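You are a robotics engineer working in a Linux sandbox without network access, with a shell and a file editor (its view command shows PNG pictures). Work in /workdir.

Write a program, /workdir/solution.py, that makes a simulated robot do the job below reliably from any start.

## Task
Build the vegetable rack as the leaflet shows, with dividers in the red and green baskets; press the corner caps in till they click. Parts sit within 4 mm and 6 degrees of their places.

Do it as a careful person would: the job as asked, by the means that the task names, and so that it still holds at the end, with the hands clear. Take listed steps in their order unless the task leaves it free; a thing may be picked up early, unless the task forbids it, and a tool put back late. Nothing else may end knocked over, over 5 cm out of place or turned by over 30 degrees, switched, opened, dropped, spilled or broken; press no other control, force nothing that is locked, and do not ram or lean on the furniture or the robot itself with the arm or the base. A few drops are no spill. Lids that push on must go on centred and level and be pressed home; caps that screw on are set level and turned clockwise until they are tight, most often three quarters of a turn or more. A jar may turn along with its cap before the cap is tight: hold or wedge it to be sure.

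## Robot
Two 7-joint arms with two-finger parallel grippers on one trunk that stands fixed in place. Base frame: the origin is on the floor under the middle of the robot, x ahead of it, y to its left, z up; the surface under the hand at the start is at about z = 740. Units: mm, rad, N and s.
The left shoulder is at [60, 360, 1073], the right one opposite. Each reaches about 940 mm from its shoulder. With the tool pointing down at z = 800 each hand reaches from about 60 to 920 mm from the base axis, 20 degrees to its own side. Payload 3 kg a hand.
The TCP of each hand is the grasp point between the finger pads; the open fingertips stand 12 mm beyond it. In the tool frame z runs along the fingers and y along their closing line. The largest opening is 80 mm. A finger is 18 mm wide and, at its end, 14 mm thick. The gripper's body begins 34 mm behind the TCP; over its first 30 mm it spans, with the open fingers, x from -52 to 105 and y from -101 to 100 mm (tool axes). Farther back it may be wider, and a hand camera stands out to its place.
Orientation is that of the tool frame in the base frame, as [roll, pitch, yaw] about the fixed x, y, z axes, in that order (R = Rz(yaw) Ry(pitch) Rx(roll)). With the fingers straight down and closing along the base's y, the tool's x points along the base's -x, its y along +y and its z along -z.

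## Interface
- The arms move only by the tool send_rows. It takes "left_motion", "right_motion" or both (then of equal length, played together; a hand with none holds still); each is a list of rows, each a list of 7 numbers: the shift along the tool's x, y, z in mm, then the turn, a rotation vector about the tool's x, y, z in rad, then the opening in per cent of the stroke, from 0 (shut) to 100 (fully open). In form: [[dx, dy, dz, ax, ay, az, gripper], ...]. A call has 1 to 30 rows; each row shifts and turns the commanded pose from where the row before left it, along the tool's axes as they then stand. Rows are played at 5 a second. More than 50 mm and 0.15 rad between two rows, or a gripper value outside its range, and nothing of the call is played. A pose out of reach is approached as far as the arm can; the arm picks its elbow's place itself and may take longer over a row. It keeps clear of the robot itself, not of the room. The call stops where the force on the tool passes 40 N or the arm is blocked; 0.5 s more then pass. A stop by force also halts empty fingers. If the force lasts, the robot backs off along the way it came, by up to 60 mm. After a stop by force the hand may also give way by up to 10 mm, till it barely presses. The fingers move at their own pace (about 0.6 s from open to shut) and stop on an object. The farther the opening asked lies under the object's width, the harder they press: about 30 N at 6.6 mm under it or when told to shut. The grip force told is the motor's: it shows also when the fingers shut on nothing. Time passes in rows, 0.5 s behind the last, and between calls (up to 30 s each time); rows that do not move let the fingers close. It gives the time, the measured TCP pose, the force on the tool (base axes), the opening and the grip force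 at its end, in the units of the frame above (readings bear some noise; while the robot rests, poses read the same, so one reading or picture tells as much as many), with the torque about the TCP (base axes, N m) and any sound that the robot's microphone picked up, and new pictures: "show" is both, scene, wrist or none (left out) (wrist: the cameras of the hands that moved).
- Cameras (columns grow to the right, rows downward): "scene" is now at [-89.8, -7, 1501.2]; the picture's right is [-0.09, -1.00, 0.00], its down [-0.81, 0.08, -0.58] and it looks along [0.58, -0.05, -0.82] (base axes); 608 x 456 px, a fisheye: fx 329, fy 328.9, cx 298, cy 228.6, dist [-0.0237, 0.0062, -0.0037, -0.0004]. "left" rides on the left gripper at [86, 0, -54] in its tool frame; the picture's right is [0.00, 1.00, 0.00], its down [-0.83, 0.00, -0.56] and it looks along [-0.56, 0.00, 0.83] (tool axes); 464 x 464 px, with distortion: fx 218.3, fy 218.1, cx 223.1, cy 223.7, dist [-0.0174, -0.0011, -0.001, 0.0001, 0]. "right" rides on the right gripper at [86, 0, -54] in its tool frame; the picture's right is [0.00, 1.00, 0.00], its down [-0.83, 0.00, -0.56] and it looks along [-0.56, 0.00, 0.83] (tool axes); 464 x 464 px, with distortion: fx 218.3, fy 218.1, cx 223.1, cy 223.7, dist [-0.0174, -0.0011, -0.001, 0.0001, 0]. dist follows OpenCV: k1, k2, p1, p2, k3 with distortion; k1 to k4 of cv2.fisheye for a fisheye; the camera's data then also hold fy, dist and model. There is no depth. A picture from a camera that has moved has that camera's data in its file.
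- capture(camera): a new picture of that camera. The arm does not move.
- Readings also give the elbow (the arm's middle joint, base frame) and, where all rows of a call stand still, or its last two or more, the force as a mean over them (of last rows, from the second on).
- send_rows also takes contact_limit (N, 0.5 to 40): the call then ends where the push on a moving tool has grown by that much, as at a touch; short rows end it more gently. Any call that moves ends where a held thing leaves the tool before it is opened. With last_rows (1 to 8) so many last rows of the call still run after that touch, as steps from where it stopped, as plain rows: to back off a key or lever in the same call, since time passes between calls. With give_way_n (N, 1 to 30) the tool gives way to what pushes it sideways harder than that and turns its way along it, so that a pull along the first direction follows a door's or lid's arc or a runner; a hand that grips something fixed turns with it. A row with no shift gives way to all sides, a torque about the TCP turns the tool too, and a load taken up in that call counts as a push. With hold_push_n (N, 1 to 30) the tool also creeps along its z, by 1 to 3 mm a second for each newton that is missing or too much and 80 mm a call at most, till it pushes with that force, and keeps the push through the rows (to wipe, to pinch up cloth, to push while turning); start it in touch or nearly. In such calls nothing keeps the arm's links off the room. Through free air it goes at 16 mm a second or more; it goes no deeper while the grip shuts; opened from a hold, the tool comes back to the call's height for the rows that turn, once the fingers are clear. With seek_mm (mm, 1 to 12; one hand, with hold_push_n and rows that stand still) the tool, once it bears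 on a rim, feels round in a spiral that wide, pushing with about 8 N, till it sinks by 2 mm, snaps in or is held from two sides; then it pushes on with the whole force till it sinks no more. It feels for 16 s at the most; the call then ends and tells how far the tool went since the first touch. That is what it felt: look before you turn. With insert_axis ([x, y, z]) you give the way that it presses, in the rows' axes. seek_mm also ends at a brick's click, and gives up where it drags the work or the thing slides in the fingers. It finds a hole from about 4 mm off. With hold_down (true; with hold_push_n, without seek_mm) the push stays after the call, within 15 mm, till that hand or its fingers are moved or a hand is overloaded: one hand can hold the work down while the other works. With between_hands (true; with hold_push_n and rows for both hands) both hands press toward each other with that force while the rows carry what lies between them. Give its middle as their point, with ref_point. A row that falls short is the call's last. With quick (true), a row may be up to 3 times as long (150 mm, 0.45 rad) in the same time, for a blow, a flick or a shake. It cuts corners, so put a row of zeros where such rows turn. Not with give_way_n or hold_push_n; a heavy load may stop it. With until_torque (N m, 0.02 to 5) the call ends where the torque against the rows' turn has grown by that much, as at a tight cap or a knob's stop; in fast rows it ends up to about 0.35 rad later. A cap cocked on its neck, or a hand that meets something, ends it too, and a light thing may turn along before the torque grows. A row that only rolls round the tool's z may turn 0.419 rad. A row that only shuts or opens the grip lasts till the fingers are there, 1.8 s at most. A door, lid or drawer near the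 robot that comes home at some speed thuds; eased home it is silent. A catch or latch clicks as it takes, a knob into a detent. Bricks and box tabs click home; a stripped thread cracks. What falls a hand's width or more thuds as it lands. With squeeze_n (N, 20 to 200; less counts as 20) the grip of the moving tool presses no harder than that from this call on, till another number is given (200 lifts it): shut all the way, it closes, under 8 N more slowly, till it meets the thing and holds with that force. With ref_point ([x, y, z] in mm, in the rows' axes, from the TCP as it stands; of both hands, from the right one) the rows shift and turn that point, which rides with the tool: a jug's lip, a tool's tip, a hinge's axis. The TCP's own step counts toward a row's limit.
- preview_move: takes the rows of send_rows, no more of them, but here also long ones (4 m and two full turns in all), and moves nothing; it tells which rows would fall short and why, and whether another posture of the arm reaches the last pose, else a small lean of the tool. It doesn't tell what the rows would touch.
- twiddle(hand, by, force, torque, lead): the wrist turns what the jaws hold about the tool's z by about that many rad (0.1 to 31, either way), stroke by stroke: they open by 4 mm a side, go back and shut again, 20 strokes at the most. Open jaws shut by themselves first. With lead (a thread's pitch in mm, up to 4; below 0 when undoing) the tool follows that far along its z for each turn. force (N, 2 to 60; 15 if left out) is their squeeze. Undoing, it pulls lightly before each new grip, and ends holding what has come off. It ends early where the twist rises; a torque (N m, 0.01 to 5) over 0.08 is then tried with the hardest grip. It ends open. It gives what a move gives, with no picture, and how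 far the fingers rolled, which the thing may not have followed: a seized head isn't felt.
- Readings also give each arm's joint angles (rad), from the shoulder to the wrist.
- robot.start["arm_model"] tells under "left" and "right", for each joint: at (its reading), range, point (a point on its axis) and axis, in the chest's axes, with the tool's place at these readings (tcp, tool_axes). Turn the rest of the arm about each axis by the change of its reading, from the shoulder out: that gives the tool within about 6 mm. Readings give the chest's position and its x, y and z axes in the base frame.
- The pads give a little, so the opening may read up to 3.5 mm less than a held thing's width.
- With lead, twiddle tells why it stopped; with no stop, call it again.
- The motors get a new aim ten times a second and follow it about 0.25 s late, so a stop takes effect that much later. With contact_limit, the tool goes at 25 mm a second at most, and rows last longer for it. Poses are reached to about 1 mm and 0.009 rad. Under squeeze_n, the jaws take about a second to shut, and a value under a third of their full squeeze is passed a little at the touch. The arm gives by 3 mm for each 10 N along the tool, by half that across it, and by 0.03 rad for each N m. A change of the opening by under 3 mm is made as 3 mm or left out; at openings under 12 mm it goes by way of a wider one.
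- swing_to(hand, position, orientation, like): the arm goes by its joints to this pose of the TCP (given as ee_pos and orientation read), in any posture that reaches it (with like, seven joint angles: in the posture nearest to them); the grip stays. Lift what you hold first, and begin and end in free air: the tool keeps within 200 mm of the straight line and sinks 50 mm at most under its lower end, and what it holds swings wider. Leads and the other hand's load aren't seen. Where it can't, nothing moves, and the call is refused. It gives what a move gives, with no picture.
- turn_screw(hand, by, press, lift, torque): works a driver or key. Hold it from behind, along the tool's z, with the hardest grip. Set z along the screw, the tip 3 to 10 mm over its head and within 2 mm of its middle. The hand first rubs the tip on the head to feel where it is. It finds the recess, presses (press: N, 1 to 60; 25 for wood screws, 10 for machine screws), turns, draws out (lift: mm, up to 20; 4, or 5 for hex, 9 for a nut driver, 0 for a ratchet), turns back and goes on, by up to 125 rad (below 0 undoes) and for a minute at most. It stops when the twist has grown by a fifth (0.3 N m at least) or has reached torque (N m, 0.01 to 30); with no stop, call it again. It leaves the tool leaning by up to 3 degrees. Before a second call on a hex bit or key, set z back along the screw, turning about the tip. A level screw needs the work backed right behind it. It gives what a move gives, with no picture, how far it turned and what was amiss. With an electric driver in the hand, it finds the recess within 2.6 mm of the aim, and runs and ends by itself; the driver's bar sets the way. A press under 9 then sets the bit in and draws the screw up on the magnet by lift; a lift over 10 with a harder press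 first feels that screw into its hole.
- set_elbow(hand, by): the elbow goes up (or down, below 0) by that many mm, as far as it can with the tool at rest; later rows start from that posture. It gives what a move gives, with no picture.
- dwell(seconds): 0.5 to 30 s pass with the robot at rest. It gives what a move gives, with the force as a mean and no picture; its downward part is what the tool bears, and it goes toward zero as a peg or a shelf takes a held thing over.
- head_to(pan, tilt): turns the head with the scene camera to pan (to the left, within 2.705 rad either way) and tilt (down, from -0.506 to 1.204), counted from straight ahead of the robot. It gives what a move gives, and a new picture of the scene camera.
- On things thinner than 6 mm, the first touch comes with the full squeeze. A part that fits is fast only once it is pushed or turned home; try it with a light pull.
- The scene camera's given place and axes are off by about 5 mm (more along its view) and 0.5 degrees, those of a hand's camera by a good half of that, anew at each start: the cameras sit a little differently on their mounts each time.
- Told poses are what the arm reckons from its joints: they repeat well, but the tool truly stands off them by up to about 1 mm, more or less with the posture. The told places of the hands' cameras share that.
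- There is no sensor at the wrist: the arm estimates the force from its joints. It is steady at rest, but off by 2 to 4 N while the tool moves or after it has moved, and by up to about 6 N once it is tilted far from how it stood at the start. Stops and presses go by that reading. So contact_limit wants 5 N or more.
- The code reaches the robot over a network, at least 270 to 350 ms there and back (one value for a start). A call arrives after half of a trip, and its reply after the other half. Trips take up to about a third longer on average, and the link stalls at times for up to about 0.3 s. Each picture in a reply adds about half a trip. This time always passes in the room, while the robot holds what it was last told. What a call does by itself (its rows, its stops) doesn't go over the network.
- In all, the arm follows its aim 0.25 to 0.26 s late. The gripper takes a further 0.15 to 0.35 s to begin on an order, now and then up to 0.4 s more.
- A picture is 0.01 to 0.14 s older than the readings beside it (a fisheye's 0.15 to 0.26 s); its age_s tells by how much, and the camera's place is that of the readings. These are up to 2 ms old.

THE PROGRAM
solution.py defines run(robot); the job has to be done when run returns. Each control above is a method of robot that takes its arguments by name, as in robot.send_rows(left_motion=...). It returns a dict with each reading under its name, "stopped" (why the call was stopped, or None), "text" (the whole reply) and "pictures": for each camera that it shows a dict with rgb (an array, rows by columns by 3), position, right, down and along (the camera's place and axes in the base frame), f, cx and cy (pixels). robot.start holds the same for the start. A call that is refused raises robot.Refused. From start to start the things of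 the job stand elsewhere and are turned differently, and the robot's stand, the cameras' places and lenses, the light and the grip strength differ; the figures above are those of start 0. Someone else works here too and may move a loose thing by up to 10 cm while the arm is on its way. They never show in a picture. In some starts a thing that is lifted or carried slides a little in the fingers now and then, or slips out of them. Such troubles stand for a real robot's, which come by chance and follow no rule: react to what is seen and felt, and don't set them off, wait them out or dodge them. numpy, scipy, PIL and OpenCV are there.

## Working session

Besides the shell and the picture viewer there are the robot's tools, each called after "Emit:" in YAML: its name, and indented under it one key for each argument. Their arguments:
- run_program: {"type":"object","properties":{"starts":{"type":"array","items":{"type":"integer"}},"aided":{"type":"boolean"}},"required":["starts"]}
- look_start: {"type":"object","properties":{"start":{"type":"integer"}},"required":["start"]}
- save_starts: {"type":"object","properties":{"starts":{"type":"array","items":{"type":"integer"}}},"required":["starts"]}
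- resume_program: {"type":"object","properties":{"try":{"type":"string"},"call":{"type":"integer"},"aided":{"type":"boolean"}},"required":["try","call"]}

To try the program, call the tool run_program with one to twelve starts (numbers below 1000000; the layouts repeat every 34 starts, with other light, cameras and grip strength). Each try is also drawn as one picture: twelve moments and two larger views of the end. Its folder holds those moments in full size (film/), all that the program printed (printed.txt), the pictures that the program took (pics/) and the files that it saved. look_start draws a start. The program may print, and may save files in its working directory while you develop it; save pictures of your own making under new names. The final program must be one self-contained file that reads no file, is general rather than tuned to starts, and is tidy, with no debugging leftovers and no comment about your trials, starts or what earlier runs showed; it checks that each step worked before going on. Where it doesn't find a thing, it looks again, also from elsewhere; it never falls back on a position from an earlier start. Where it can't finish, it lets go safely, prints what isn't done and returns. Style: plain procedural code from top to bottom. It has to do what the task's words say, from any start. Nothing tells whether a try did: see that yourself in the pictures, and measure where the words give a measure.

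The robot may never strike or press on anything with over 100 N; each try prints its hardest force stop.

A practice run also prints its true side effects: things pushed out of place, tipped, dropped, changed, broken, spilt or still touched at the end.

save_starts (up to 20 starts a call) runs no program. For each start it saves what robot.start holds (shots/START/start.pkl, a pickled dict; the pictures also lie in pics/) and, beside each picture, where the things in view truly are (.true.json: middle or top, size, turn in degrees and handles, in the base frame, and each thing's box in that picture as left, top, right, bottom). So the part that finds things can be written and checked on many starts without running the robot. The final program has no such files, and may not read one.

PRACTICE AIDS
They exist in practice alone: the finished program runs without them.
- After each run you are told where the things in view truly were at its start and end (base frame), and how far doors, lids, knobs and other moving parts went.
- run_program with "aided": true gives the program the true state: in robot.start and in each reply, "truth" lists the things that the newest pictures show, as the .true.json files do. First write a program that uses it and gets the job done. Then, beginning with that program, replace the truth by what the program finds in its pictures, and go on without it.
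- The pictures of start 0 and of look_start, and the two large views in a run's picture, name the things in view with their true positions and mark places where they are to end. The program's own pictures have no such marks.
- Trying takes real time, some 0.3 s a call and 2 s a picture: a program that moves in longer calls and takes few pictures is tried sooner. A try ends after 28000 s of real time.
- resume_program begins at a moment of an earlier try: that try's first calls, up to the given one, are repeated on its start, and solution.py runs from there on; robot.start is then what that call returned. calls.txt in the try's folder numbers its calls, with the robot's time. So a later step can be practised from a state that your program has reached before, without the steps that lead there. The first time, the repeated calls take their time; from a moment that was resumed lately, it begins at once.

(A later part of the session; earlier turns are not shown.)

View /workdir/runs/065_start463/film.png

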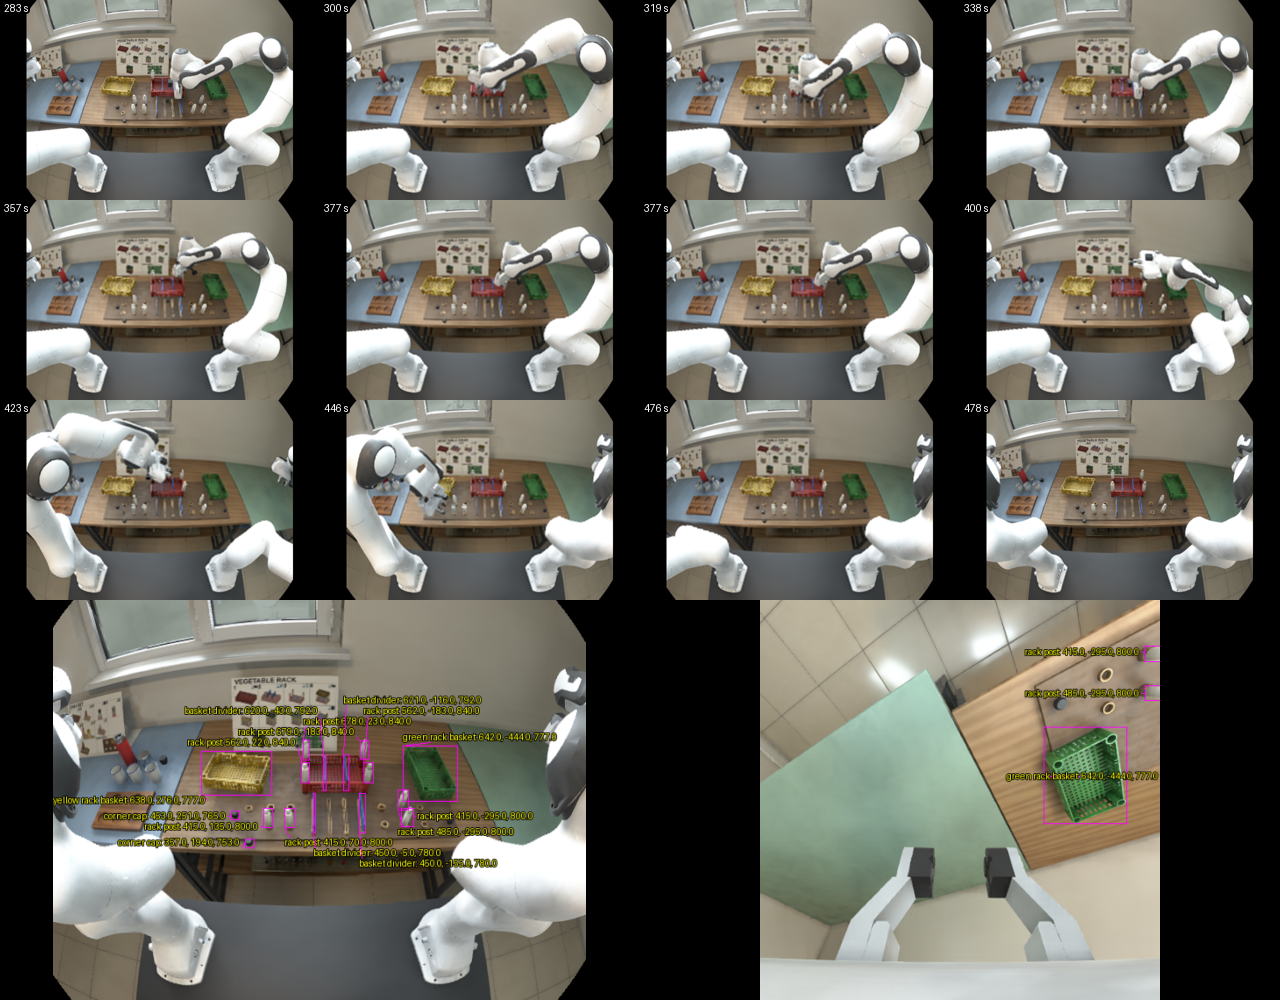

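Emit:
run_program:
  starts: [470,471,472,473,474,475,476,477,478,479,480,481]

```text
start 470: the program ran to its end; ended at 735 s after 302 calls; force stops 0; side effects: none; picture: runs/066_start470/film.png
truly, at the start (base frame, mm): yellow rack basket middle [520.0, 195.0, 777.0], turned -90.0 degrees; green rack basket middle [561.0, -428.0, 777.0], turned 12.0 degrees; rack post middle [385.0, 70.0, 800.0], turned -90.0 degrees; rack post middle [385.0, 135.0, 800.0], turned -90.0 degrees; rack post middle [315.0, 70.0, 800.0], turned -90.0 degrees; rack post middle [315.0, 135.0, 800.0], turned -90.0 degrees; rack post middle [385.0, -230.0, 800.0], turned -90.0 degrees; rack post middle [385.0, -295.0, 800.0], turned -90.0 degrees; rack post middle [315.0, -230.0, 800.0], turned -90.0 degrees; rack post middle [315.0, -295.0, 800.0], turned -90.0 degrees; basket divider middle [350.0, -5.0, 780.0], turned -90.0 degrees; basket divider middle [350.0, -55.0, 780.0], turned -90.0 degrees; basket divider middle [350.0, -105.0, 780.0], turned -90.0 degrees; basket divider middle [350.0, -155.0, 780.0], turned -90.0 degrees; corner cap middle [253.0, 272.0, 753.0], turned 121.0 degrees; corner cap middle [335.0, 251.0, 765.0], turned -23.0 degrees
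truly, at the end (base frame, mm): yellow rack basket middle [521.0, -80.0, 895.0], turned -90.0 degrees; green rack basket middle [521.0, -80.0, 1005.0], turned 90.0 degrees; rack post middle [462.0, 23.0, 840.0], turned -106.0 degrees; rack post middle [578.0, 24.0, 840.0], turned -158.0 degrees; rack post middle [463.0, 23.0, 950.0], turned -75.0 degrees; rack post middle [579.0, 24.0, 950.0], turned -90.0 degrees; rack post middle [463.0, -183.0, 840.0], turned -90.0 degrees; rack post middle [579.0, -182.0, 840.0], turned -75.0 degrees; rack post middle [463.0, -183.0, 950.0], turned -75.0 degrees; rack post middle [580.0, -182.0, 950.0], turned -60.0 degrees; basket divider middle [522.0, -43.0, 1012.0], turned -90.0 degrees; basket divider middle [520.0, -43.0, 792.0], turned -90.0 degrees; basket divider middle [519.0, -115.0, 792.0], turned -90.0 degrees; basket divider middle [521.0, -116.0, 1012.0], turned -90.0 degrees; corner cap middle [580.0, -182.0, 1032.0], turned 1.0 degrees; corner cap middle [463.0, 23.0, 1032.0], turned -143.0 degrees
Trying again, as the left arm stopped: stopped in row 4 (left hand): the held thing left the tool; the commanded pose is now the measured one.
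The rack is built; 4 clicks were heard.

start 471: the program ran to its end; ended at 669 s after 276 calls; force stops 0; side effects: none; picture: runs/066_start471/film.png
truly, at the start (base frame, mm): yellow rack basket middle [620.0, 195.0, 777.0], turned -90.0 degrees; green rack basket middle [672.0, -338.0, 777.0], turned 29.0 degrees; rack post middle [485.0, 70.0, 800.0], turned -90.0 degrees; rack post middle [485.0, 135.0, 800.0], turned -90.0 degrees; rack post middle [415.0, 70.0, 800.0], turned -90.0 degrees; rack post middle [415.0, 135.0, 800.0], turned -90.0 degrees; rack post middle [485.0, -230.0, 800.0], turned -90.0 degrees; rack post middle [485.0, -295.0, 800.0], turned -90.0 degrees; rack post middle [415.0, -230.0, 800.0], turned -90.0 degrees; rack post middle [415.0, -295.0, 800.0], turned -90.0 degrees; basket divider middle [450.0, -5.0, 780.0], turned -90.0 degrees; basket divider middle [450.0, -55.0, 780.0], turned -90.0 degrees; basket divider middle [450.0, -105.0, 780.0], turned -90.0 degrees; basket divider middle [450.0, -155.0, 780.0], turned -90.0 degrees; corner cap middle [466.0, 28.0, 765.0], turned 37.0 degrees; corner cap middle [475.0, 193.0, 765.0], turned -151.0 degrees
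truly, at the end (base frame, mm): yellow rack basket middle [621.0, -80.0, 895.0], turned -90.0 degrees; green rack basket middle [622.0, -79.0, 1005.0], turned 90.0 degrees; rack post middle [680.0, -182.0, 840.0], turned -120.0 degrees; rack post middle [678.0, 24.0, 840.0], turned -105.0 degrees; rack post middle [564.0, -183.0, 840.0], turned -120.0 degrees; rack post middle [562.0, 23.0, 840.0], turned -89.0 degrees; rack post middle [564.0, -183.0, 950.0], turned -90.0 degrees; rack post middle [563.0, 23.0, 950.0], turned -74.0 degrees; rack post middle [679.0, 24.0, 950.0], turned -59.0 degrees; basket divider middle [621.0, -43.0, 1012.0], turned -90.0 degrees; basket divider middle [620.0, -43.0, 792.0], turned -90.0 degrees; basket divider middle [620.0, -116.0, 792.0], turned -90.0 degrees; basket divider middle [622.0, -116.0, 1012.0], turned -90.0 degrees; corner cap middle [679.0, 24.0, 1032.0], turned 67.0 degrees; corner cap middle [563.0, 23.0, 1032.0], turned -135.0 degrees; corner cap middle [565.0, -183.0, 1032.0], turned 69.0 degrees
The rack is built; 4 clicks were heard.

start 472: the program ran to its end; ended at 697 s after 288 calls; force stops 0; side effects: none; picture: runs/066_start472/film.png
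truly, at the start (base frame, mm): yellow rack basket middle [570.0, 245.0, 777.0], turned -90.0 degrees; green rack basket middle [671.0, -309.0, 776.0], turned -28.0 degrees; rack post middle [435.0, 120.0, 800.0], turned -90.0 degrees; rack post middle [435.0, 185.0, 800.0], turned -90.0 degrees; rack post middle [365.0, 120.0, 800.0], turned -90.0 degrees; rack post middle [365.0, 185.0, 800.0], turned -90.0 degrees; rack post middle [435.0, -180.0, 800.0], turned -90.0 degrees; rack post middle [435.0, -245.0, 800.0], turned -90.0 degrees; rack post middle [365.0, -180.0, 800.0], turned -90.0 degrees; rack post middle [365.0, -245.0, 800.0], turned -90.0 degrees; basket divider middle [400.0, 45.0, 780.0], turned -90.0 degrees; basket divider middle [400.0, -5.0, 780.0], turned -90.0 degrees; basket divider middle [400.0, -55.0, 780.0], turned -90.0 degrees; basket divider middle [400.0, -105.0, 780.0], turned -90.0 degrees; corner cap middle [330.0, 251.0, 765.0], turned 15.0 degrees; corner cap middle [430.0, 348.0, 765.0], turned -91.0 degrees
truly, at the end (base frame, mm): yellow rack basket middle [571.0, -29.0, 895.0], turned -90.0 degrees; green rack basket middle [572.0, -30.0, 1005.0], turned 91.0 degrees; rack post middle [512.0, 73.0, 840.0], turned -90.0 degrees; rack post middle [513.0, 73.0, 950.0], turned -105.0 degrees; rack post middle [629.0, 74.0, 950.0], turned -75.0 degrees; rack post middle [513.0, -133.0, 840.0], turned -90.0 degrees; rack post middle [628.0, 74.0, 840.0], turned -75.0 degrees; rack post middle [514.0, -133.0, 950.0], turned -75.0 degrees; basket divider middle [572.0, 7.0, 1012.0], turned -90.0 degrees; basket divider middle [571.0, -66.0, 792.0], turned -90.0 degrees; basket divider middle [572.0, -66.0, 1012.0], turned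 -90.0 degrees; corner cap middle [629.0, 74.0, 1032.0], turned -14.0 degrees; corner cap middle [513.0, 73.0, 1032.0], turned 179.0 degrees; corner cap middle [631.0, -132.0, 1032.0], turned 62.0 degrees; corner cap middle [515.0, -133.0, 1032.0], turned 26.0 degrees; chai holder middle [430.0, 790.0, 749.0], turned -90.0 degrees
The rack is built; 4 clicks were heard.

start 473: the program ran to its end; ended at 704 s after 291 calls; force stops 0; side effects: none; picture: runs/066_start473/film.png
truly, at the start (base frame, mm): yellow rack basket middle [486.0, 432.0, 777.0], turned -18.0 degrees; green rack basket middle [538.0, -224.0, 777.0], turned 77.0 degrees; rack post middle [385.0, 220.0, 800.0], turned -90.0 degrees; rack post middle [385.0, 285.0, 800.0], turned -90.0 degrees; rack post middle [315.0, 220.0, 800.0], turned -90.0 degrees; rack post middle [315.0, 285.0, 800.0], turned -90.0 degrees; rack post middle [385.0, -80.0, 800.0], turned -90.0 degrees; rack post middle [385.0, -145.0, 800.0], turned -90.0 degrees; rack post middle [315.0, -80.0, 800.0], turned -90.0 degrees; rack post middle [315.0, -145.0, 800.0], turned -90.0 degrees; basket divider middle [350.0, 145.0, 780.0], turned -90.0 degrees; basket divider middle [350.0, 95.0, 780.0], turned -90.0 degrees; basket divider middle [350.0, 45.0, 780.0], turned -90.0 degrees; basket divider middle [350.0, -5.0, 780.0], turned -90.0 degrees; corner cap middle [619.0, 244.0, 753.0], turned -96.0 degrees; corner cap middle [250.0, 135.0, 753.0], turned -9.0 degrees
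truly, at the end (base frame, mm): yellow rack basket middle [521.0, 70.0, 895.0], turned -90.0 degrees; green rack basket middle [521.0, 69.0, 1005.0], turned 90.0 degrees; rack post middle [463.0, -33.0, 840.0], turned -105.0 degrees; rack post middle [463.0, 173.0, 840.0], turned -91.0 degrees; rack post middle [579.0, 173.0, 950.0], turned -121.0 degrees; rack post middle [579.0, 173.0, 840.0], turned -45.0 degrees; rack post middle [463.0, -34.0, 950.0], turned -90.0 degrees; rack post middle [463.0, 172.0, 950.0], turned -90.0 degrees; basket divider middle [521.0, 106.0, 1012.0], turned -90.0 degrees; basket divider middle [521.0, 107.0, 792.0], turned -90.0 degrees; basket divider middle [520.0, 34.0, 792.0], turned -90.0 degrees; basket divider middle [521.0, 33.0, 1012.0], turned -90.0 degrees; corner cap middle [579.0, 173.0, 1032.0], turned -51.0 degrees; corner cap middle [463.0, 172.0, 1032.0], turned -114.0 degrees; corner cap middle [464.0, -34.0, 1032.0], turned -93.0 degrees; corner cap middle [580.0, -33.0, 1032.0], turned 155.0 degrees
The rack is built; 4 clicks were heard.

start 474: the program ran to its end; ended at 741 s after 302 calls; force stops 0; side effects: none; picture: runs/066_start474/film.png
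truly, at the start (base frame, mm): yellow rack basket middle [570.0, 345.0, 777.0], turned -90.0 degrees; green rack basket middle [632.0, -219.0, 777.0], turned 153.0 degrees; rack post middle [435.0, 220.0, 800.0], turned -90.0 degrees; rack post middle [435.0, 285.0, 800.0], turned -90.0 degrees; rack post middle [365.0, 220.0, 800.0], turned -90.0 degrees; rack post middle [365.0, 285.0, 800.0], turned -90.0 degrees; rack post middle [435.0, -80.0, 800.0], turned -90.0 degrees; rack post middle [435.0, -145.0, 800.0], turned -90.0 degrees; rack post middle [365.0, -80.0, 800.0], turned -90.0 degrees; rack post middle [365.0, -145.0, 800.0], turned -90.0 degrees; basket divider middle [400.0, 145.0, 780.0], turned -90.0 degrees; basket divider middle [400.0, 95.0, 780.0], turned -90.0 degrees; basket divider middle [400.0, 45.0, 780.0], turned -90.0 degrees; basket divider middle [400.0, -5.0, 780.0], turned -90.0 degrees; corner cap middle [395.0, 415.0, 765.0], turned 105.0 degrees; corner cap middle [447.0, 391.0, 765.0], turned -14.0 degrees
truly, at the end (base frame, mm): yellow rack basket middle [571.0, 70.0, 895.0], turned -90.0 degrees; green rack basket middle [572.0, 70.0, 1005.0], turned -90.0 degrees; rack post middle [513.0, 173.0, 950.0], turned -90.0 degrees; rack post middle [629.0, 173.0, 950.0], turned -103.0 degrees; rack post middle [513.0, -33.0, 950.0], turned -105.0 degrees; rack post middle [629.0, 173.0, 840.0], turned -59.0 degrees; rack post middle [513.0, 173.0, 840.0], turned -60.0 degrees; rack post middle [512.0, -33.0, 840.0], turned -90.0 degrees; basket divider middle [572.0, 106.0, 1012.0], turned -90.0 degrees; basket divider middle [570.0, 106.0, 792.0], turned -90.0 degrees; basket divider middle [571.0, 34.0, 1012.0], turned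 -90.0 degrees; corner cap middle [514.0, 173.0, 1032.0], turned -1.0 degrees; corner cap middle [630.0, 173.0, 1032.0], turned -103.0 degrees; corner cap middle [629.0, -33.0, 1032.0], turned -42.0 degrees; corner cap middle [513.0, -33.0, 1032.0], turned -121.0 degrees
The rack is built; 4 clicks were heard.

start 475: the program ran to its end; ended at 686 s after 281 calls; force stops 0; side effects: none; picture: runs/066_start475/film.png
truly, at the start (base frame, mm): yellow rack basket middle [564.0, 408.0, 777.0], turned 91.0 degrees; green rack basket middle [504.0, -227.0, 777.0], turned 87.0 degrees; rack post middle [385.0, 220.0, 800.0], turned -90.0 degrees; rack post middle [385.0, 285.0, 800.0], turned -90.0 degrees; rack post middle [315.0, 220.0, 800.0], turned -90.0 degrees; rack post middle [315.0, 285.0, 800.0], turned -90.0 degrees; rack post middle [385.0, -80.0, 800.0], turned -90.0 degrees; rack post middle [385.0, -145.0, 800.0], turned -90.0 degrees; rack post middle [315.0, -80.0, 800.0], turned -90.0 degrees; rack post middle [315.0, -145.0, 800.0], turned -90.0 degrees; basket divider middle [350.0, 145.0, 780.0], turned -90.0 degrees; basket divider middle [350.0, 95.0, 780.0], turned -90.0 degrees; basket divider middle [350.0, 45.0, 780.0], turned -90.0 degrees; basket divider middle [350.0, -5.0, 780.0], turned -90.0 degrees; corner cap middle [253.0, 365.0, 753.0], turned 97.0 degrees; corner cap middle [303.0, 398.0, 765.0], turned 83.0 degrees
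truly, at the end (base frame, mm): yellow rack basket middle [521.0, 70.0, 895.0], turned 90.0 degrees; green rack basket middle [522.0, 70.0, 1005.0], turned 90.0 degrees; rack post middle [462.0, 173.0, 840.0], turned -90.0 degrees; rack post middle [463.0, 173.0, 950.0], turned -89.0 degrees; rack post middle [579.0, 173.0, 950.0], turned -120.0 degrees; rack post middle [463.0, -33.0, 840.0], turned -75.0 degrees; rack post middle [463.0, -33.0, 950.0], turned -60.0 degrees; basket divider middle [521.0, 106.0, 1012.0], turned -90.0 degrees; basket divider middle [521.0, 106.0, 792.0], turned -90.0 degrees; basket divider middle [522.0, 34.0, 1012.0], turned -90.0 degrees; corner cap middle [579.0, 173.0, 1032.0], turned 67.0 degrees; corner cap middle [463.0, 173.0, 1032.0], turned -7.0 degrees; corner cap middle [580.0, -33.0, 1032.0], turned -81.0 degrees; corner cap middle [464.0, -33.0, 1032.0], turned -72.0 degrees
The rack is built; 4 clicks were heard.

start 476: the program ran to its end; ended at 655 s after 278 calls; force stops 0; side effects: none; picture: runs/066_start476/film.png
truly, at the start (base frame, mm): yellow rack basket middle [520.0, 195.0, 777.0], turned -90.0 degrees; green rack basket middle [558.0, -379.0, 777.0], turned -152.0 degrees; rack post middle [385.0, 70.0, 800.0], turned -90.0 degrees; rack post middle [385.0, 135.0, 800.0], turned -90.0 degrees; rack post middle [315.0, 70.0, 800.0], turned -90.0 degrees; rack post middle [315.0, 135.0, 800.0], turned -90.0 degrees; rack post middle [385.0, -230.0, 800.0], turned -90.0 degrees; rack post middle [385.0, -295.0, 800.0], turned -90.0 degrees; rack post middle [315.0, -230.0, 800.0], turned -90.0 degrees; rack post middle [315.0, -295.0, 800.0], turned -90.0 degrees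; basket divider middle [350.0, -5.0, 780.0], turned -90.0 degrees; basket divider middle [350.0, -55.0, 780.0], turned -90.0 degrees; basket divider middle [350.0, -105.0, 780.0], turned -90.0 degrees; basket divider middle [350.0, -155.0, 780.0], turned -90.0 degrees; corner cap middle [384.0, 305.0, 765.0], turned 124.0 degrees; corner cap middle [276.0, 280.0, 765.0], turned -112.0 degrees
truly, at the end (base frame, mm): yellow rack basket middle [521.0, -79.0, 895.0], turned -90.0 degrees; green rack basket middle [521.0, -78.0, 1005.0], turned -90.0 degrees; rack post middle [462.0, 24.0, 840.0], turned -106.0 degrees; rack post middle [578.0, 24.0, 840.0], turned -90.0 degrees; rack post middle [462.0, 24.0, 950.0], turned -75.0 degrees; rack post middle [578.0, 24.0, 950.0], turned -90.0 degrees; rack post middle [462.0, -182.0, 840.0], turned -90.0 degrees; rack post middle [463.0, -182.0, 950.0], turned -90.0 degrees; basket divider middle [520.0, -42.0, 1012.0], turned -90.0 degrees; basket divider middle [519.0, -115.0, 792.0], turned -90.0 degrees; basket divider middle [520.0, -114.0, 1012.0], turned -90.0 degrees; corner cap middle [463.0, 25.0, 1032.0], turned 34.0 degrees; corner cap middle [579.0, 25.0, 1032.0], turned -142.0 degrees; corner cap middle [463.0, -181.0, 1032.0], turned -56.0 degrees; corner cap middle [579.0, -181.0, 1032.0], turned 24.0 degrees; chai holder middle [380.0, 740.0, 749.0], turned -90.0 degrees
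The rack is built; 4 clicks were heard.

start 477: the program ran to its end; ended at 662 s after 280 calls; force stops 0; side effects: none; picture: runs/066_start477/film.png
truly, at the start (base frame, mm): yellow rack basket middle [620.0, 295.0, 777.0], turned -90.0 degrees; green rack basket middle [691.0, -297.0, 777.0], turned -145.0 degrees; rack post middle [485.0, 170.0, 800.0], turned -90.0 degrees; rack post middle [485.0, 235.0, 800.0], turned -90.0 degrees; rack post middle [415.0, 170.0, 800.0], turned -90.0 degrees; rack post middle [415.0, 235.0, 800.0], turned -90.0 degrees; rack post middle [485.0, -130.0, 800.0], turned -90.0 degrees; rack post middle [485.0, -195.0, 800.0], turned -90.0 degrees; rack post middle [415.0, -130.0, 800.0], turned -90.0 degrees; rack post middle [415.0, -195.0, 800.0], turned -90.0 degrees; basket divider middle [450.0, 95.0, 780.0], turned -90.0 degrees; basket divider middle [450.0, 45.0, 780.0], turned -90.0 degrees; basket divider middle [450.0, -5.0, 780.0], turned -90.0 degrees; basket divider middle [450.0, -55.0, 780.0], turned -90.0 degrees; corner cap middle [352.0, 235.0, 753.0], turned 114.0 degrees; corner cap middle [485.0, 374.0, 765.0], turned 70.0 degrees
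truly, at the end (base frame, mm): yellow rack basket middle [621.0, 19.0, 895.0], turned -90.0 degrees; green rack basket middle [621.0, 19.0, 1005.0], turned -90.0 degrees; rack post middle [563.0, 122.0, 840.0], turned -90.0 degrees; rack post middle [679.0, 122.0, 840.0], turned -89.0 degrees; rack post middle [562.0, 122.0, 950.0], turned -90.0 degrees; rack post middle [678.0, 122.0, 950.0], turned -90.0 degrees; rack post middle [562.0, -84.0, 840.0], turned -89.0 degrees; rack post middle [563.0, -84.0, 950.0], turned -104.0 degrees; basket divider middle [620.0, 55.0, 1012.0], turned -90.0 degrees; basket divider middle [620.0, -17.0, 792.0], turned -90.0 degrees; basket divider middle [621.0, -16.0, 1012.0], turned -90.0 degrees; corner cap middle [678.0, 122.0, 1032.0], turned 117.0 degrees; corner cap middle [562.0, 122.0, 1032.0], turned -35.0 degrees; corner cap middle [679.0, -84.0, 1032.0], turned -10.0 degrees; corner cap middle [563.0, -84.0, 1032.0], turned -165.0 degrees
The rack is built; 4 clicks were heard.

start 478: the program ran to its end; ended at 701 s after 289 calls; force stops 0; side effects: none; picture: runs/066_start478/film.png
truly, at the start (base frame, mm): yellow rack basket middle [569.0, 272.0, 777.0], turned -78.0 degrees; green rack basket middle [583.0, -366.0, 777.0], turned 93.0 degrees; rack post middle [435.0, 120.0, 800.0], turned -90.0 degrees; rack post middle [435.0, 185.0, 800.0], turned -90.0 degrees; rack post middle [365.0, 120.0, 800.0], turned -90.0 degrees; rack post middle [365.0, 185.0, 800.0], turned -90.0 degrees; rack post middle [435.0, -180.0, 800.0], turned -90.0 degrees; rack post middle [435.0, -245.0, 800.0], turned -90.0 degrees; rack post middle [365.0, -180.0, 800.0], turned -90.0 degrees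; rack post middle [365.0, -245.0, 800.0], turned -90.0 degrees; basket divider middle [400.0, 45.0, 780.0], turned -90.0 degrees; basket divider middle [400.0, -5.0, 780.0], turned -90.0 degrees; basket divider middle [400.0, -55.0, 780.0], turned -90.0 degrees; basket divider middle [400.0, -105.0, 780.0], turned -90.0 degrees; corner cap middle [391.0, 304.0, 765.0], turned -131.0 degrees; corner cap middle [403.0, 248.0, 765.0], turned 132.0 degrees
truly, at the end (base frame, mm): yellow rack basket middle [571.0, -30.0, 895.0], turned -90.0 degrees; green rack basket middle [572.0, -30.0, 1005.0], turned 90.0 degrees; rack post middle [513.0, 73.0, 840.0], turned -91.0 degrees; rack post middle [514.0, 74.0, 950.0], turned -105.0 degrees; rack post middle [630.0, 73.0, 950.0], turned -75.0 degrees; rack post middle [629.0, 73.0, 840.0], turned -75.0 degrees; rack post middle [513.0, -132.0, 840.0], turned -90.0 degrees; rack post middle [513.0, -132.0, 950.0], turned -90.0 degrees; basket divider middle [571.0, 7.0, 1012.0], turned -90.0 degrees; basket divider middle [572.0, -66.0, 1012.0], turned -90.0 degrees; corner cap middle [631.0, 73.0, 1032.0], turned -117.0 degrees; corner cap middle [515.0, 74.0, 1032.0], turned 12.0 degrees; corner cap middle [629.0, -133.0, 1032.0], turned 70.0 degrees; corner cap middle [513.0, -132.0, 1032.0], turned 1.0 degrees; chai holder middle [430.0, 790.0, 749.0], turned -90.0 degrees
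The rack is built; 4 clicks were heard.

start 479: the program ran to its end; ended at 999 s after 392 calls; force stops 0; side effects: none; picture: runs/066_start479/film.png
truly, at the start (base frame, mm): yellow rack basket middle [855.0, 355.0, 777.0], turned -85.0 degrees; green rack basket middle [874.0, -264.0, 777.0], turned 136.0 degrees; rack post middle [685.0, 170.0, 800.0], turned -90.0 degrees; rack post middle [685.0, 235.0, 800.0], turned -90.0 degrees; rack post middle [615.0, 170.0, 800.0], turned -90.0 degrees; rack post middle [615.0, 235.0, 800.0], turned -90.0 degrees; rack post middle [685.0, -130.0, 800.0], turned -90.0 degrees; rack post middle [685.0, -195.0, 800.0], turned -90.0 degrees; rack post middle [615.0, -130.0, 800.0], turned -90.0 degrees; rack post middle [615.0, -195.0, 800.0], turned -90.0 degrees; basket divider middle [650.0, 95.0, 780.0], turned -90.0 degrees; basket divider middle [650.0, 45.0, 780.0], turned -90.0 degrees; basket divider middle [650.0, -5.0, 780.0], turned -90.0 degrees; basket divider middle [650.0, -55.0, 780.0], turned -90.0 degrees; corner cap middle [739.0, 398.0, 765.0], turned 149.0 degrees; corner cap middle [640.0, 375.0, 765.0], turned 36.0 degrees
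truly, at the end (base frame, mm): yellow rack basket middle [821.0, 20.0, 895.0], turned -89.0 degrees; green rack basket middle [821.0, 20.0, 1005.0], turned 91.0 degrees; rack post middle [762.0, 122.0, 840.0], turned -89.0 degrees; rack post middle [761.0, 122.0, 950.0], turned -89.0 degrees; rack post middle [877.0, 124.0, 950.0], turned -108.0 degrees; rack post middle [764.0, -84.0, 840.0], turned -90.0 degrees; rack post middle [764.0, -84.0, 950.0], turned -88.0 degrees; rack post middle [880.0, -82.0, 950.0], turned -74.0 degrees; basket divider middle [821.0, 56.0, 1012.0], turned -89.0 degrees; basket divider middle [821.0, 56.0, 792.0], turned -90.0 degrees; basket divider middle [822.0, -16.0, 792.0], turned -90.0 degrees; basket divider middle [822.0, -16.0, 1012.0], turned -89.0 degrees; corner cap middle [761.0, 122.0, 1032.0], turned -138.0 degrees; corner cap middle [877.0, 124.0, 1032.0], turned 22.0 degrees; corner cap middle [880.0, -82.0, 1032.0], turned 102.0 degrees; corner cap middle [764.0, -84.0, 1032.0], turned -133.0 degrees
Trying again, as the left arm stopped: stopped in row 5 (left hand): the held thing left the tool; the commanded pose is now the measured one.
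Trying again, as the cap wasn't seen where it had been.
Trying again, as the cap wasn't seen where it had been.
Trying again, as the right arm stopped: stopped in row 9 (right hand): the held thing left the tool; the commanded pose is now the measured one.
The rack is built; 4 clicks were heard.

start 480: the program ran to its end; ended at 705 s after 281 calls; force stops 0; side effects: none; picture: runs/066_start480/film.png
truly, at the start (base frame, mm): yellow rack basket middle [520.0, 345.0, 777.0], turned -90.0 degrees; green rack basket middle [546.0, -257.0, 777.0], turned 98.0 degrees; rack post middle [385.0, 220.0, 800.0], turned -90.0 degrees; rack post middle [385.0, 285.0, 800.0], turned -90.0 degrees; rack post middle [315.0, 220.0, 800.0], turned -90.0 degrees; rack post middle [315.0, 285.0, 800.0], turned -90.0 degrees; rack post middle [385.0, -80.0, 800.0], turned -90.0 degrees; rack post middle [385.0, -145.0, 800.0], turned -90.0 degrees; rack post middle [315.0, -80.0, 800.0], turned -90.0 degrees; rack post middle [315.0, -145.0, 800.0], turned -90.0 degrees; basket divider middle [350.0, 145.0, 780.0], turned -90.0 degrees; basket divider middle [350.0, 95.0, 780.0], turned -90.0 degrees; basket divider middle [350.0, 45.0, 780.0], turned -90.0 degrees; basket divider middle [350.0, -5.0, 780.0], turned -90.0 degrees; corner cap middle [271.0, 224.0, 765.0], turned -70.0 degrees; corner cap middle [303.0, 441.0, 765.0], turned -17.0 degrees
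truly, at the end (base frame, mm): yellow rack basket middle [521.0, 71.0, 895.0], turned -90.0 degrees; green rack basket middle [522.0, 71.0, 1005.0], turned 90.0 degrees; rack post middle [463.0, 173.0, 840.0], turned -91.0 degrees; rack post middle [579.0, 173.0, 840.0], turned -90.0 degrees; rack post middle [464.0, 174.0, 950.0], turned -90.0 degrees; rack post middle [579.0, 173.0, 950.0], turned -120.0 degrees; rack post middle [463.0, -33.0, 840.0], turned -75.0 degrees; rack post middle [463.0, -32.0, 950.0], turned -61.0 degrees; basket divider middle [521.0, 107.0, 1012.0], turned -90.0 degrees; basket divider middle [522.0, 106.0, 792.0], turned -90.0 degrees; basket divider middle [521.0, 33.0, 792.0], turned -90.0 degrees; basket divider middle [521.0, 34.0, 1012.0], turned -90.0 degrees; corner cap middle [580.0, 174.0, 1032.0], turned -55.0 degrees; corner cap middle [464.0, 174.0, 1032.0], turned -166.0 degrees; corner cap middle [463.0, -32.0, 1032.0], turned -158.0 degrees; corner cap middle [579.0, -32.0, 1032.0], turned -155.0 degrees
The rack is built; 4 clicks were heard.

start 481: the program ran to its end; ended at 779 s after 310 calls; force stops 0; side effects: none; picture: runs/066_start481/film.png
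truly, at the start (base frame, mm): yellow rack basket middle [520.0, 345.0, 777.0], turned -90.0 degrees; green rack basket middle [591.0, -272.0, 777.0], turned 83.0 degrees; rack post middle [385.0, 220.0, 800.0], turned -90.0 degrees; rack post middle [385.0, 285.0, 800.0], turned -90.0 degrees; rack post middle [315.0, 220.0, 800.0], turned -90.0 degrees; rack post middle [315.0, 285.0, 800.0], turned -90.0 degrees; rack post middle [385.0, -80.0, 800.0], turned -90.0 degrees; rack post middle [385.0, -145.0, 800.0], turned -90.0 degrees; rack post middle [315.0, -80.0, 800.0], turned -90.0 degrees; rack post middle [315.0, -145.0, 800.0], turned -90.0 degrees; basket divider middle [350.0, 145.0, 780.0], turned -90.0 degrees; basket divider middle [350.0, 95.0, 780.0], turned -90.0 degrees; basket divider middle [350.0, 45.0, 780.0], turned -90.0 degrees; basket divider middle [350.0, -5.0, 780.0], turned -90.0 degrees; corner cap middle [422.0, 339.0, 765.0], turned -16.0 degrees; corner cap middle [254.0, 150.0, 753.0], turned -124.0 degrees
truly, at the end (base frame, mm): yellow rack basket middle [521.0, 70.0, 895.0], turned -90.0 degrees; green rack basket middle [521.0, 71.0, 1005.0], turned 90.0 degrees; rack post middle [463.0, 173.0, 840.0], turned -90.0 degrees; rack post middle [463.0, 173.0, 950.0], turned -90.0 degrees; rack post middle [579.0, 174.0, 950.0], turned -120.0 degrees; rack post middle [463.0, -33.0, 840.0], turned -75.0 degrees; rack post middle [464.0, -33.0, 950.0], turned -60.0 degrees; rack post middle [580.0, -32.0, 950.0], turned -105.0 degrees; basket divider middle [521.0, 107.0, 1012.0], turned -90.0 degrees; basket divider middle [520.0, 105.0, 792.0], turned -90.0 degrees; basket divider middle [521.0, 35.0, 1012.0], turned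 -90.0 degrees; corner cap middle [463.0, 173.0, 1032.0], turned 43.0 degrees; corner cap middle [464.0, -33.0, 1032.0], turned -153.0 degrees; corner cap middle [579.0, 174.0, 1032.0], turned 32.0 degrees; corner cap middle [580.0, -32.0, 1032.0], turned 28.0 degrees; enamel tumbler middle [545.0, 785.0, 778.0], turned -90.0 degrees
Trying again, as the right arm stopped: stopped in row 12 (right hand): the held thing left the tool; the commanded pose is now the measured one.
The rack is built; 4 clicks were heard.
```

```bash
cd /workdir/dev; python3 ends.py 066; cat ends.py; ls ../runs/066_start470/film ../runs/066_start470/pics | head -30; ls ../runs/066_start470/pics | tail -8
```

```text
import sys,glob
from PIL import Image,ImageDraw
runs=sorted(glob.glob(f'/workdir/runs/{sys.argv[1]}_start*'))
W=Image.new('RGB',(4*480,((len(runs)+3)//4)*330))
for k,r in enumerate(runs):
    im=Image.open(sorted(glob.glob(r+'/film/*.png'))[-1]).convert('RGB').crop((140,70,460,290)).resize((480,330),Image.LANCZOS)
    ImageDraw.Draw(im).text((5,5),r[-3:],fill='yellow'); W.paste(im,(k%4*480,k//4*330))
W.save('/workdir/v/a.png')
../runs/066_start470/film:
00_0s.png
01_34s.png
02_63s.png
03_92s.png
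04_149s.png
05_188s.png
06_237s.png
07_300s.png
08_378s.png
09_481s.png
10_610s.png
11_735s.png

../runs/066_start470/pics:
000_left.json
000_left.png
000_right.json
000_right.png
000_scene.json
000_scene.png
004_scene.json
004_scene.png
007_left.json
007_left.png
010_left.json
010_left.png
013_left.json
013_left.png
016_left.json
327_left.json
327_left.png
331_left.json
331_left.png
336_left.json
336_left.png
342_left.json
342_left.png
```

View /workdir/v/a.png

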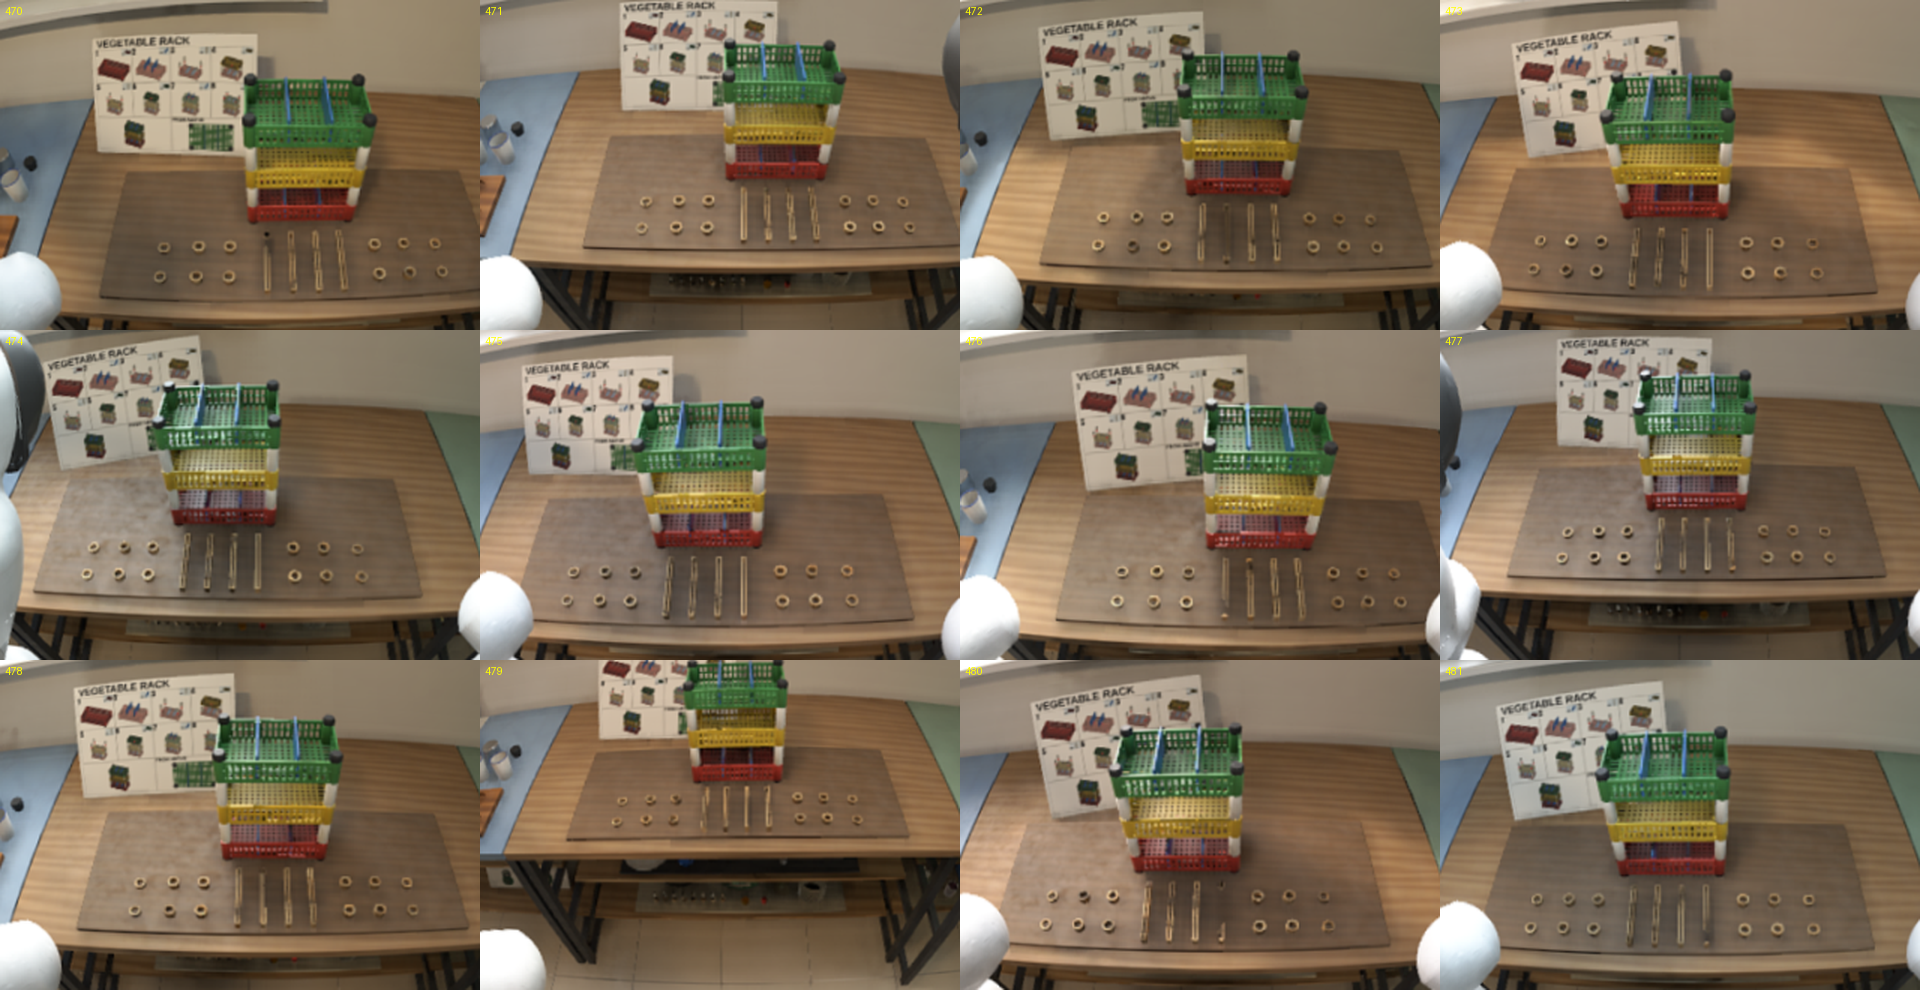

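```bash
cd /workdir/dev; python3 - <<'E'
import glob, json, numpy as np
from PIL import Image, ImageDraw
runs=sorted(glob.glob('/workdir/runs/066_start*'))
W=Image.new('RGB',(4*464,3*464))
for k,r in enumerate(runs):
    # the first hand picture taken high over the rack after the dividers: the yellow basket's aim is too late, so use the 4th post's check
    fs=sorted(f for f in glob.glob(r+'/pics/*.png') if 'scene' not in f and not f.split('/')[-1].startswith('000'))
    best=None
    for f in fs[12:45]:
        a=np.array(Image.open(f).convert('RGB')).astype(int)
        red=((a[...,0]>1.7*a[...,1])&(a[...,0]>1.7*a[...,2])&(a[...,0]>60))
        n=fs.index(f)
        if 20<=n<=30 and (best is None or red.sum()>best[0]): best=(red.sum(),f)
    im=Image.open(best[1]).convert('RGB'); ImageDraw.Draw(im).text((5,5),r[-3:]+' '+best[1][-13:],fill='yellow'); W.paste(im,(k%4*464,k//4*464))
W.save('/workdir/v/a.png')
E
cmp ../solution.py old/final066.py && cmp ../solution.py ../runs/066_start470/solution.py && echo same; grep -n "log(\|pickle\|open(\|truth\|TODO\|start[0-9]" ../solution.py; python3 -m pyflakes ../solution.py 2>&1 | head; awk 'length>120' ../solution.py | wc -l; sed -n 1,14p ../solution.py
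```

```text
same
244:    view = dict(rgb=rgb, log=np.log(rgb + 10), glare=picture["rgb"][..., :2].min(-1) > 243,
292:        red, green, blue = np.moveaxis(np.log(smooth + 10), -1, 0)
1570:def lay_open(cell, parts, seats):
python3.13: No module named pyflakes
0
"""Build the vegetable rack: dividers, posts, baskets and caps in the leaflet's order.

Poses are 4x4 matrices in the base frame (mm, rad). Every part is found by matching a
model of its edges to the pictures, and looked at again before it is gripped, while it
is held over its place, and after it has been let go.
"""
import contextlib
import functools
import itertools
import re

import cv2
import numpy as np
from scipy.ndimage import maximum_filter1d
```

View /workdir/v/a.png

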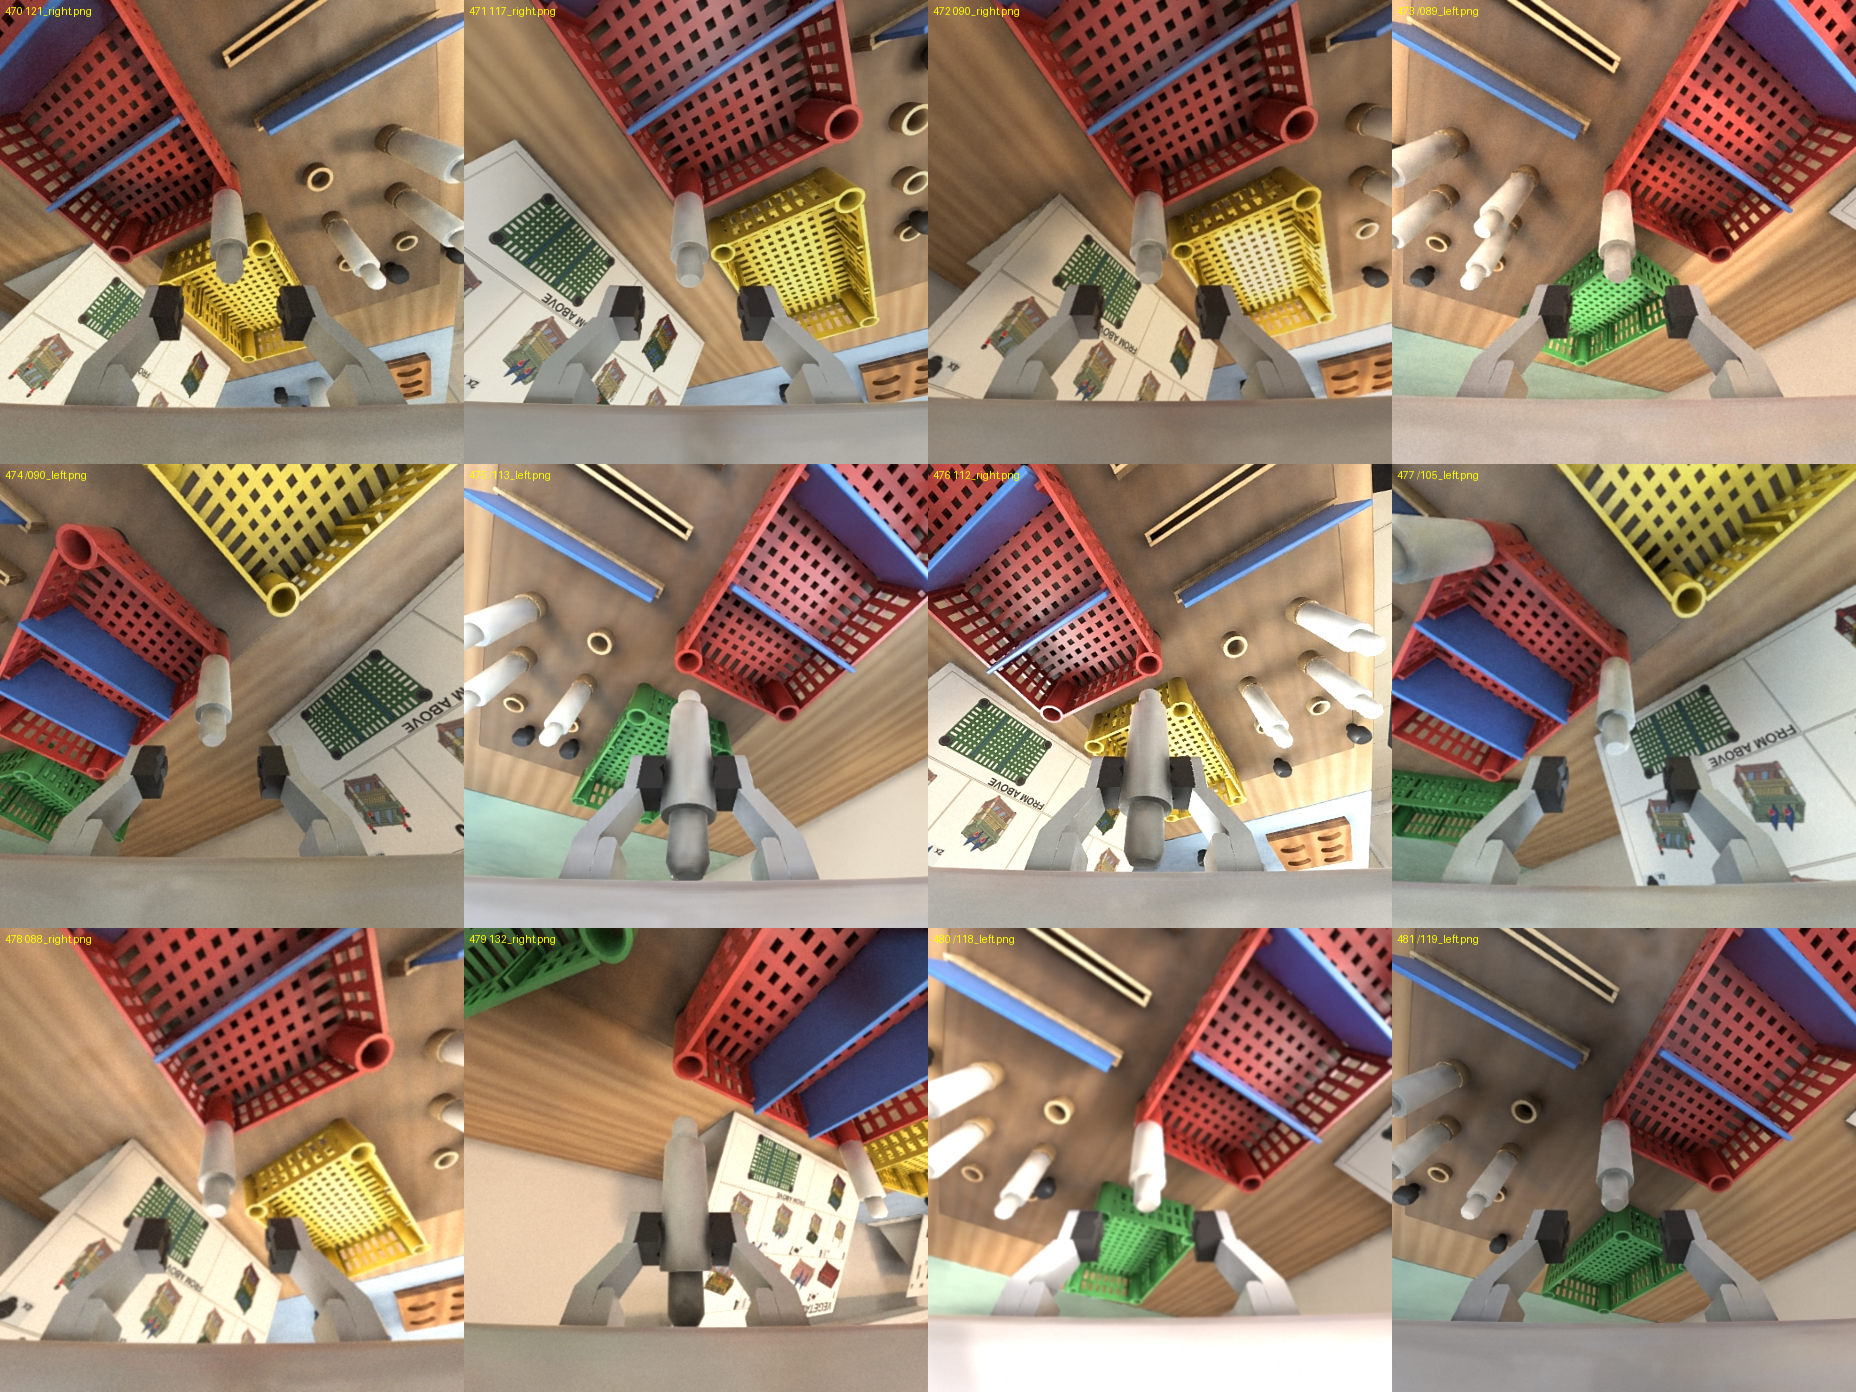

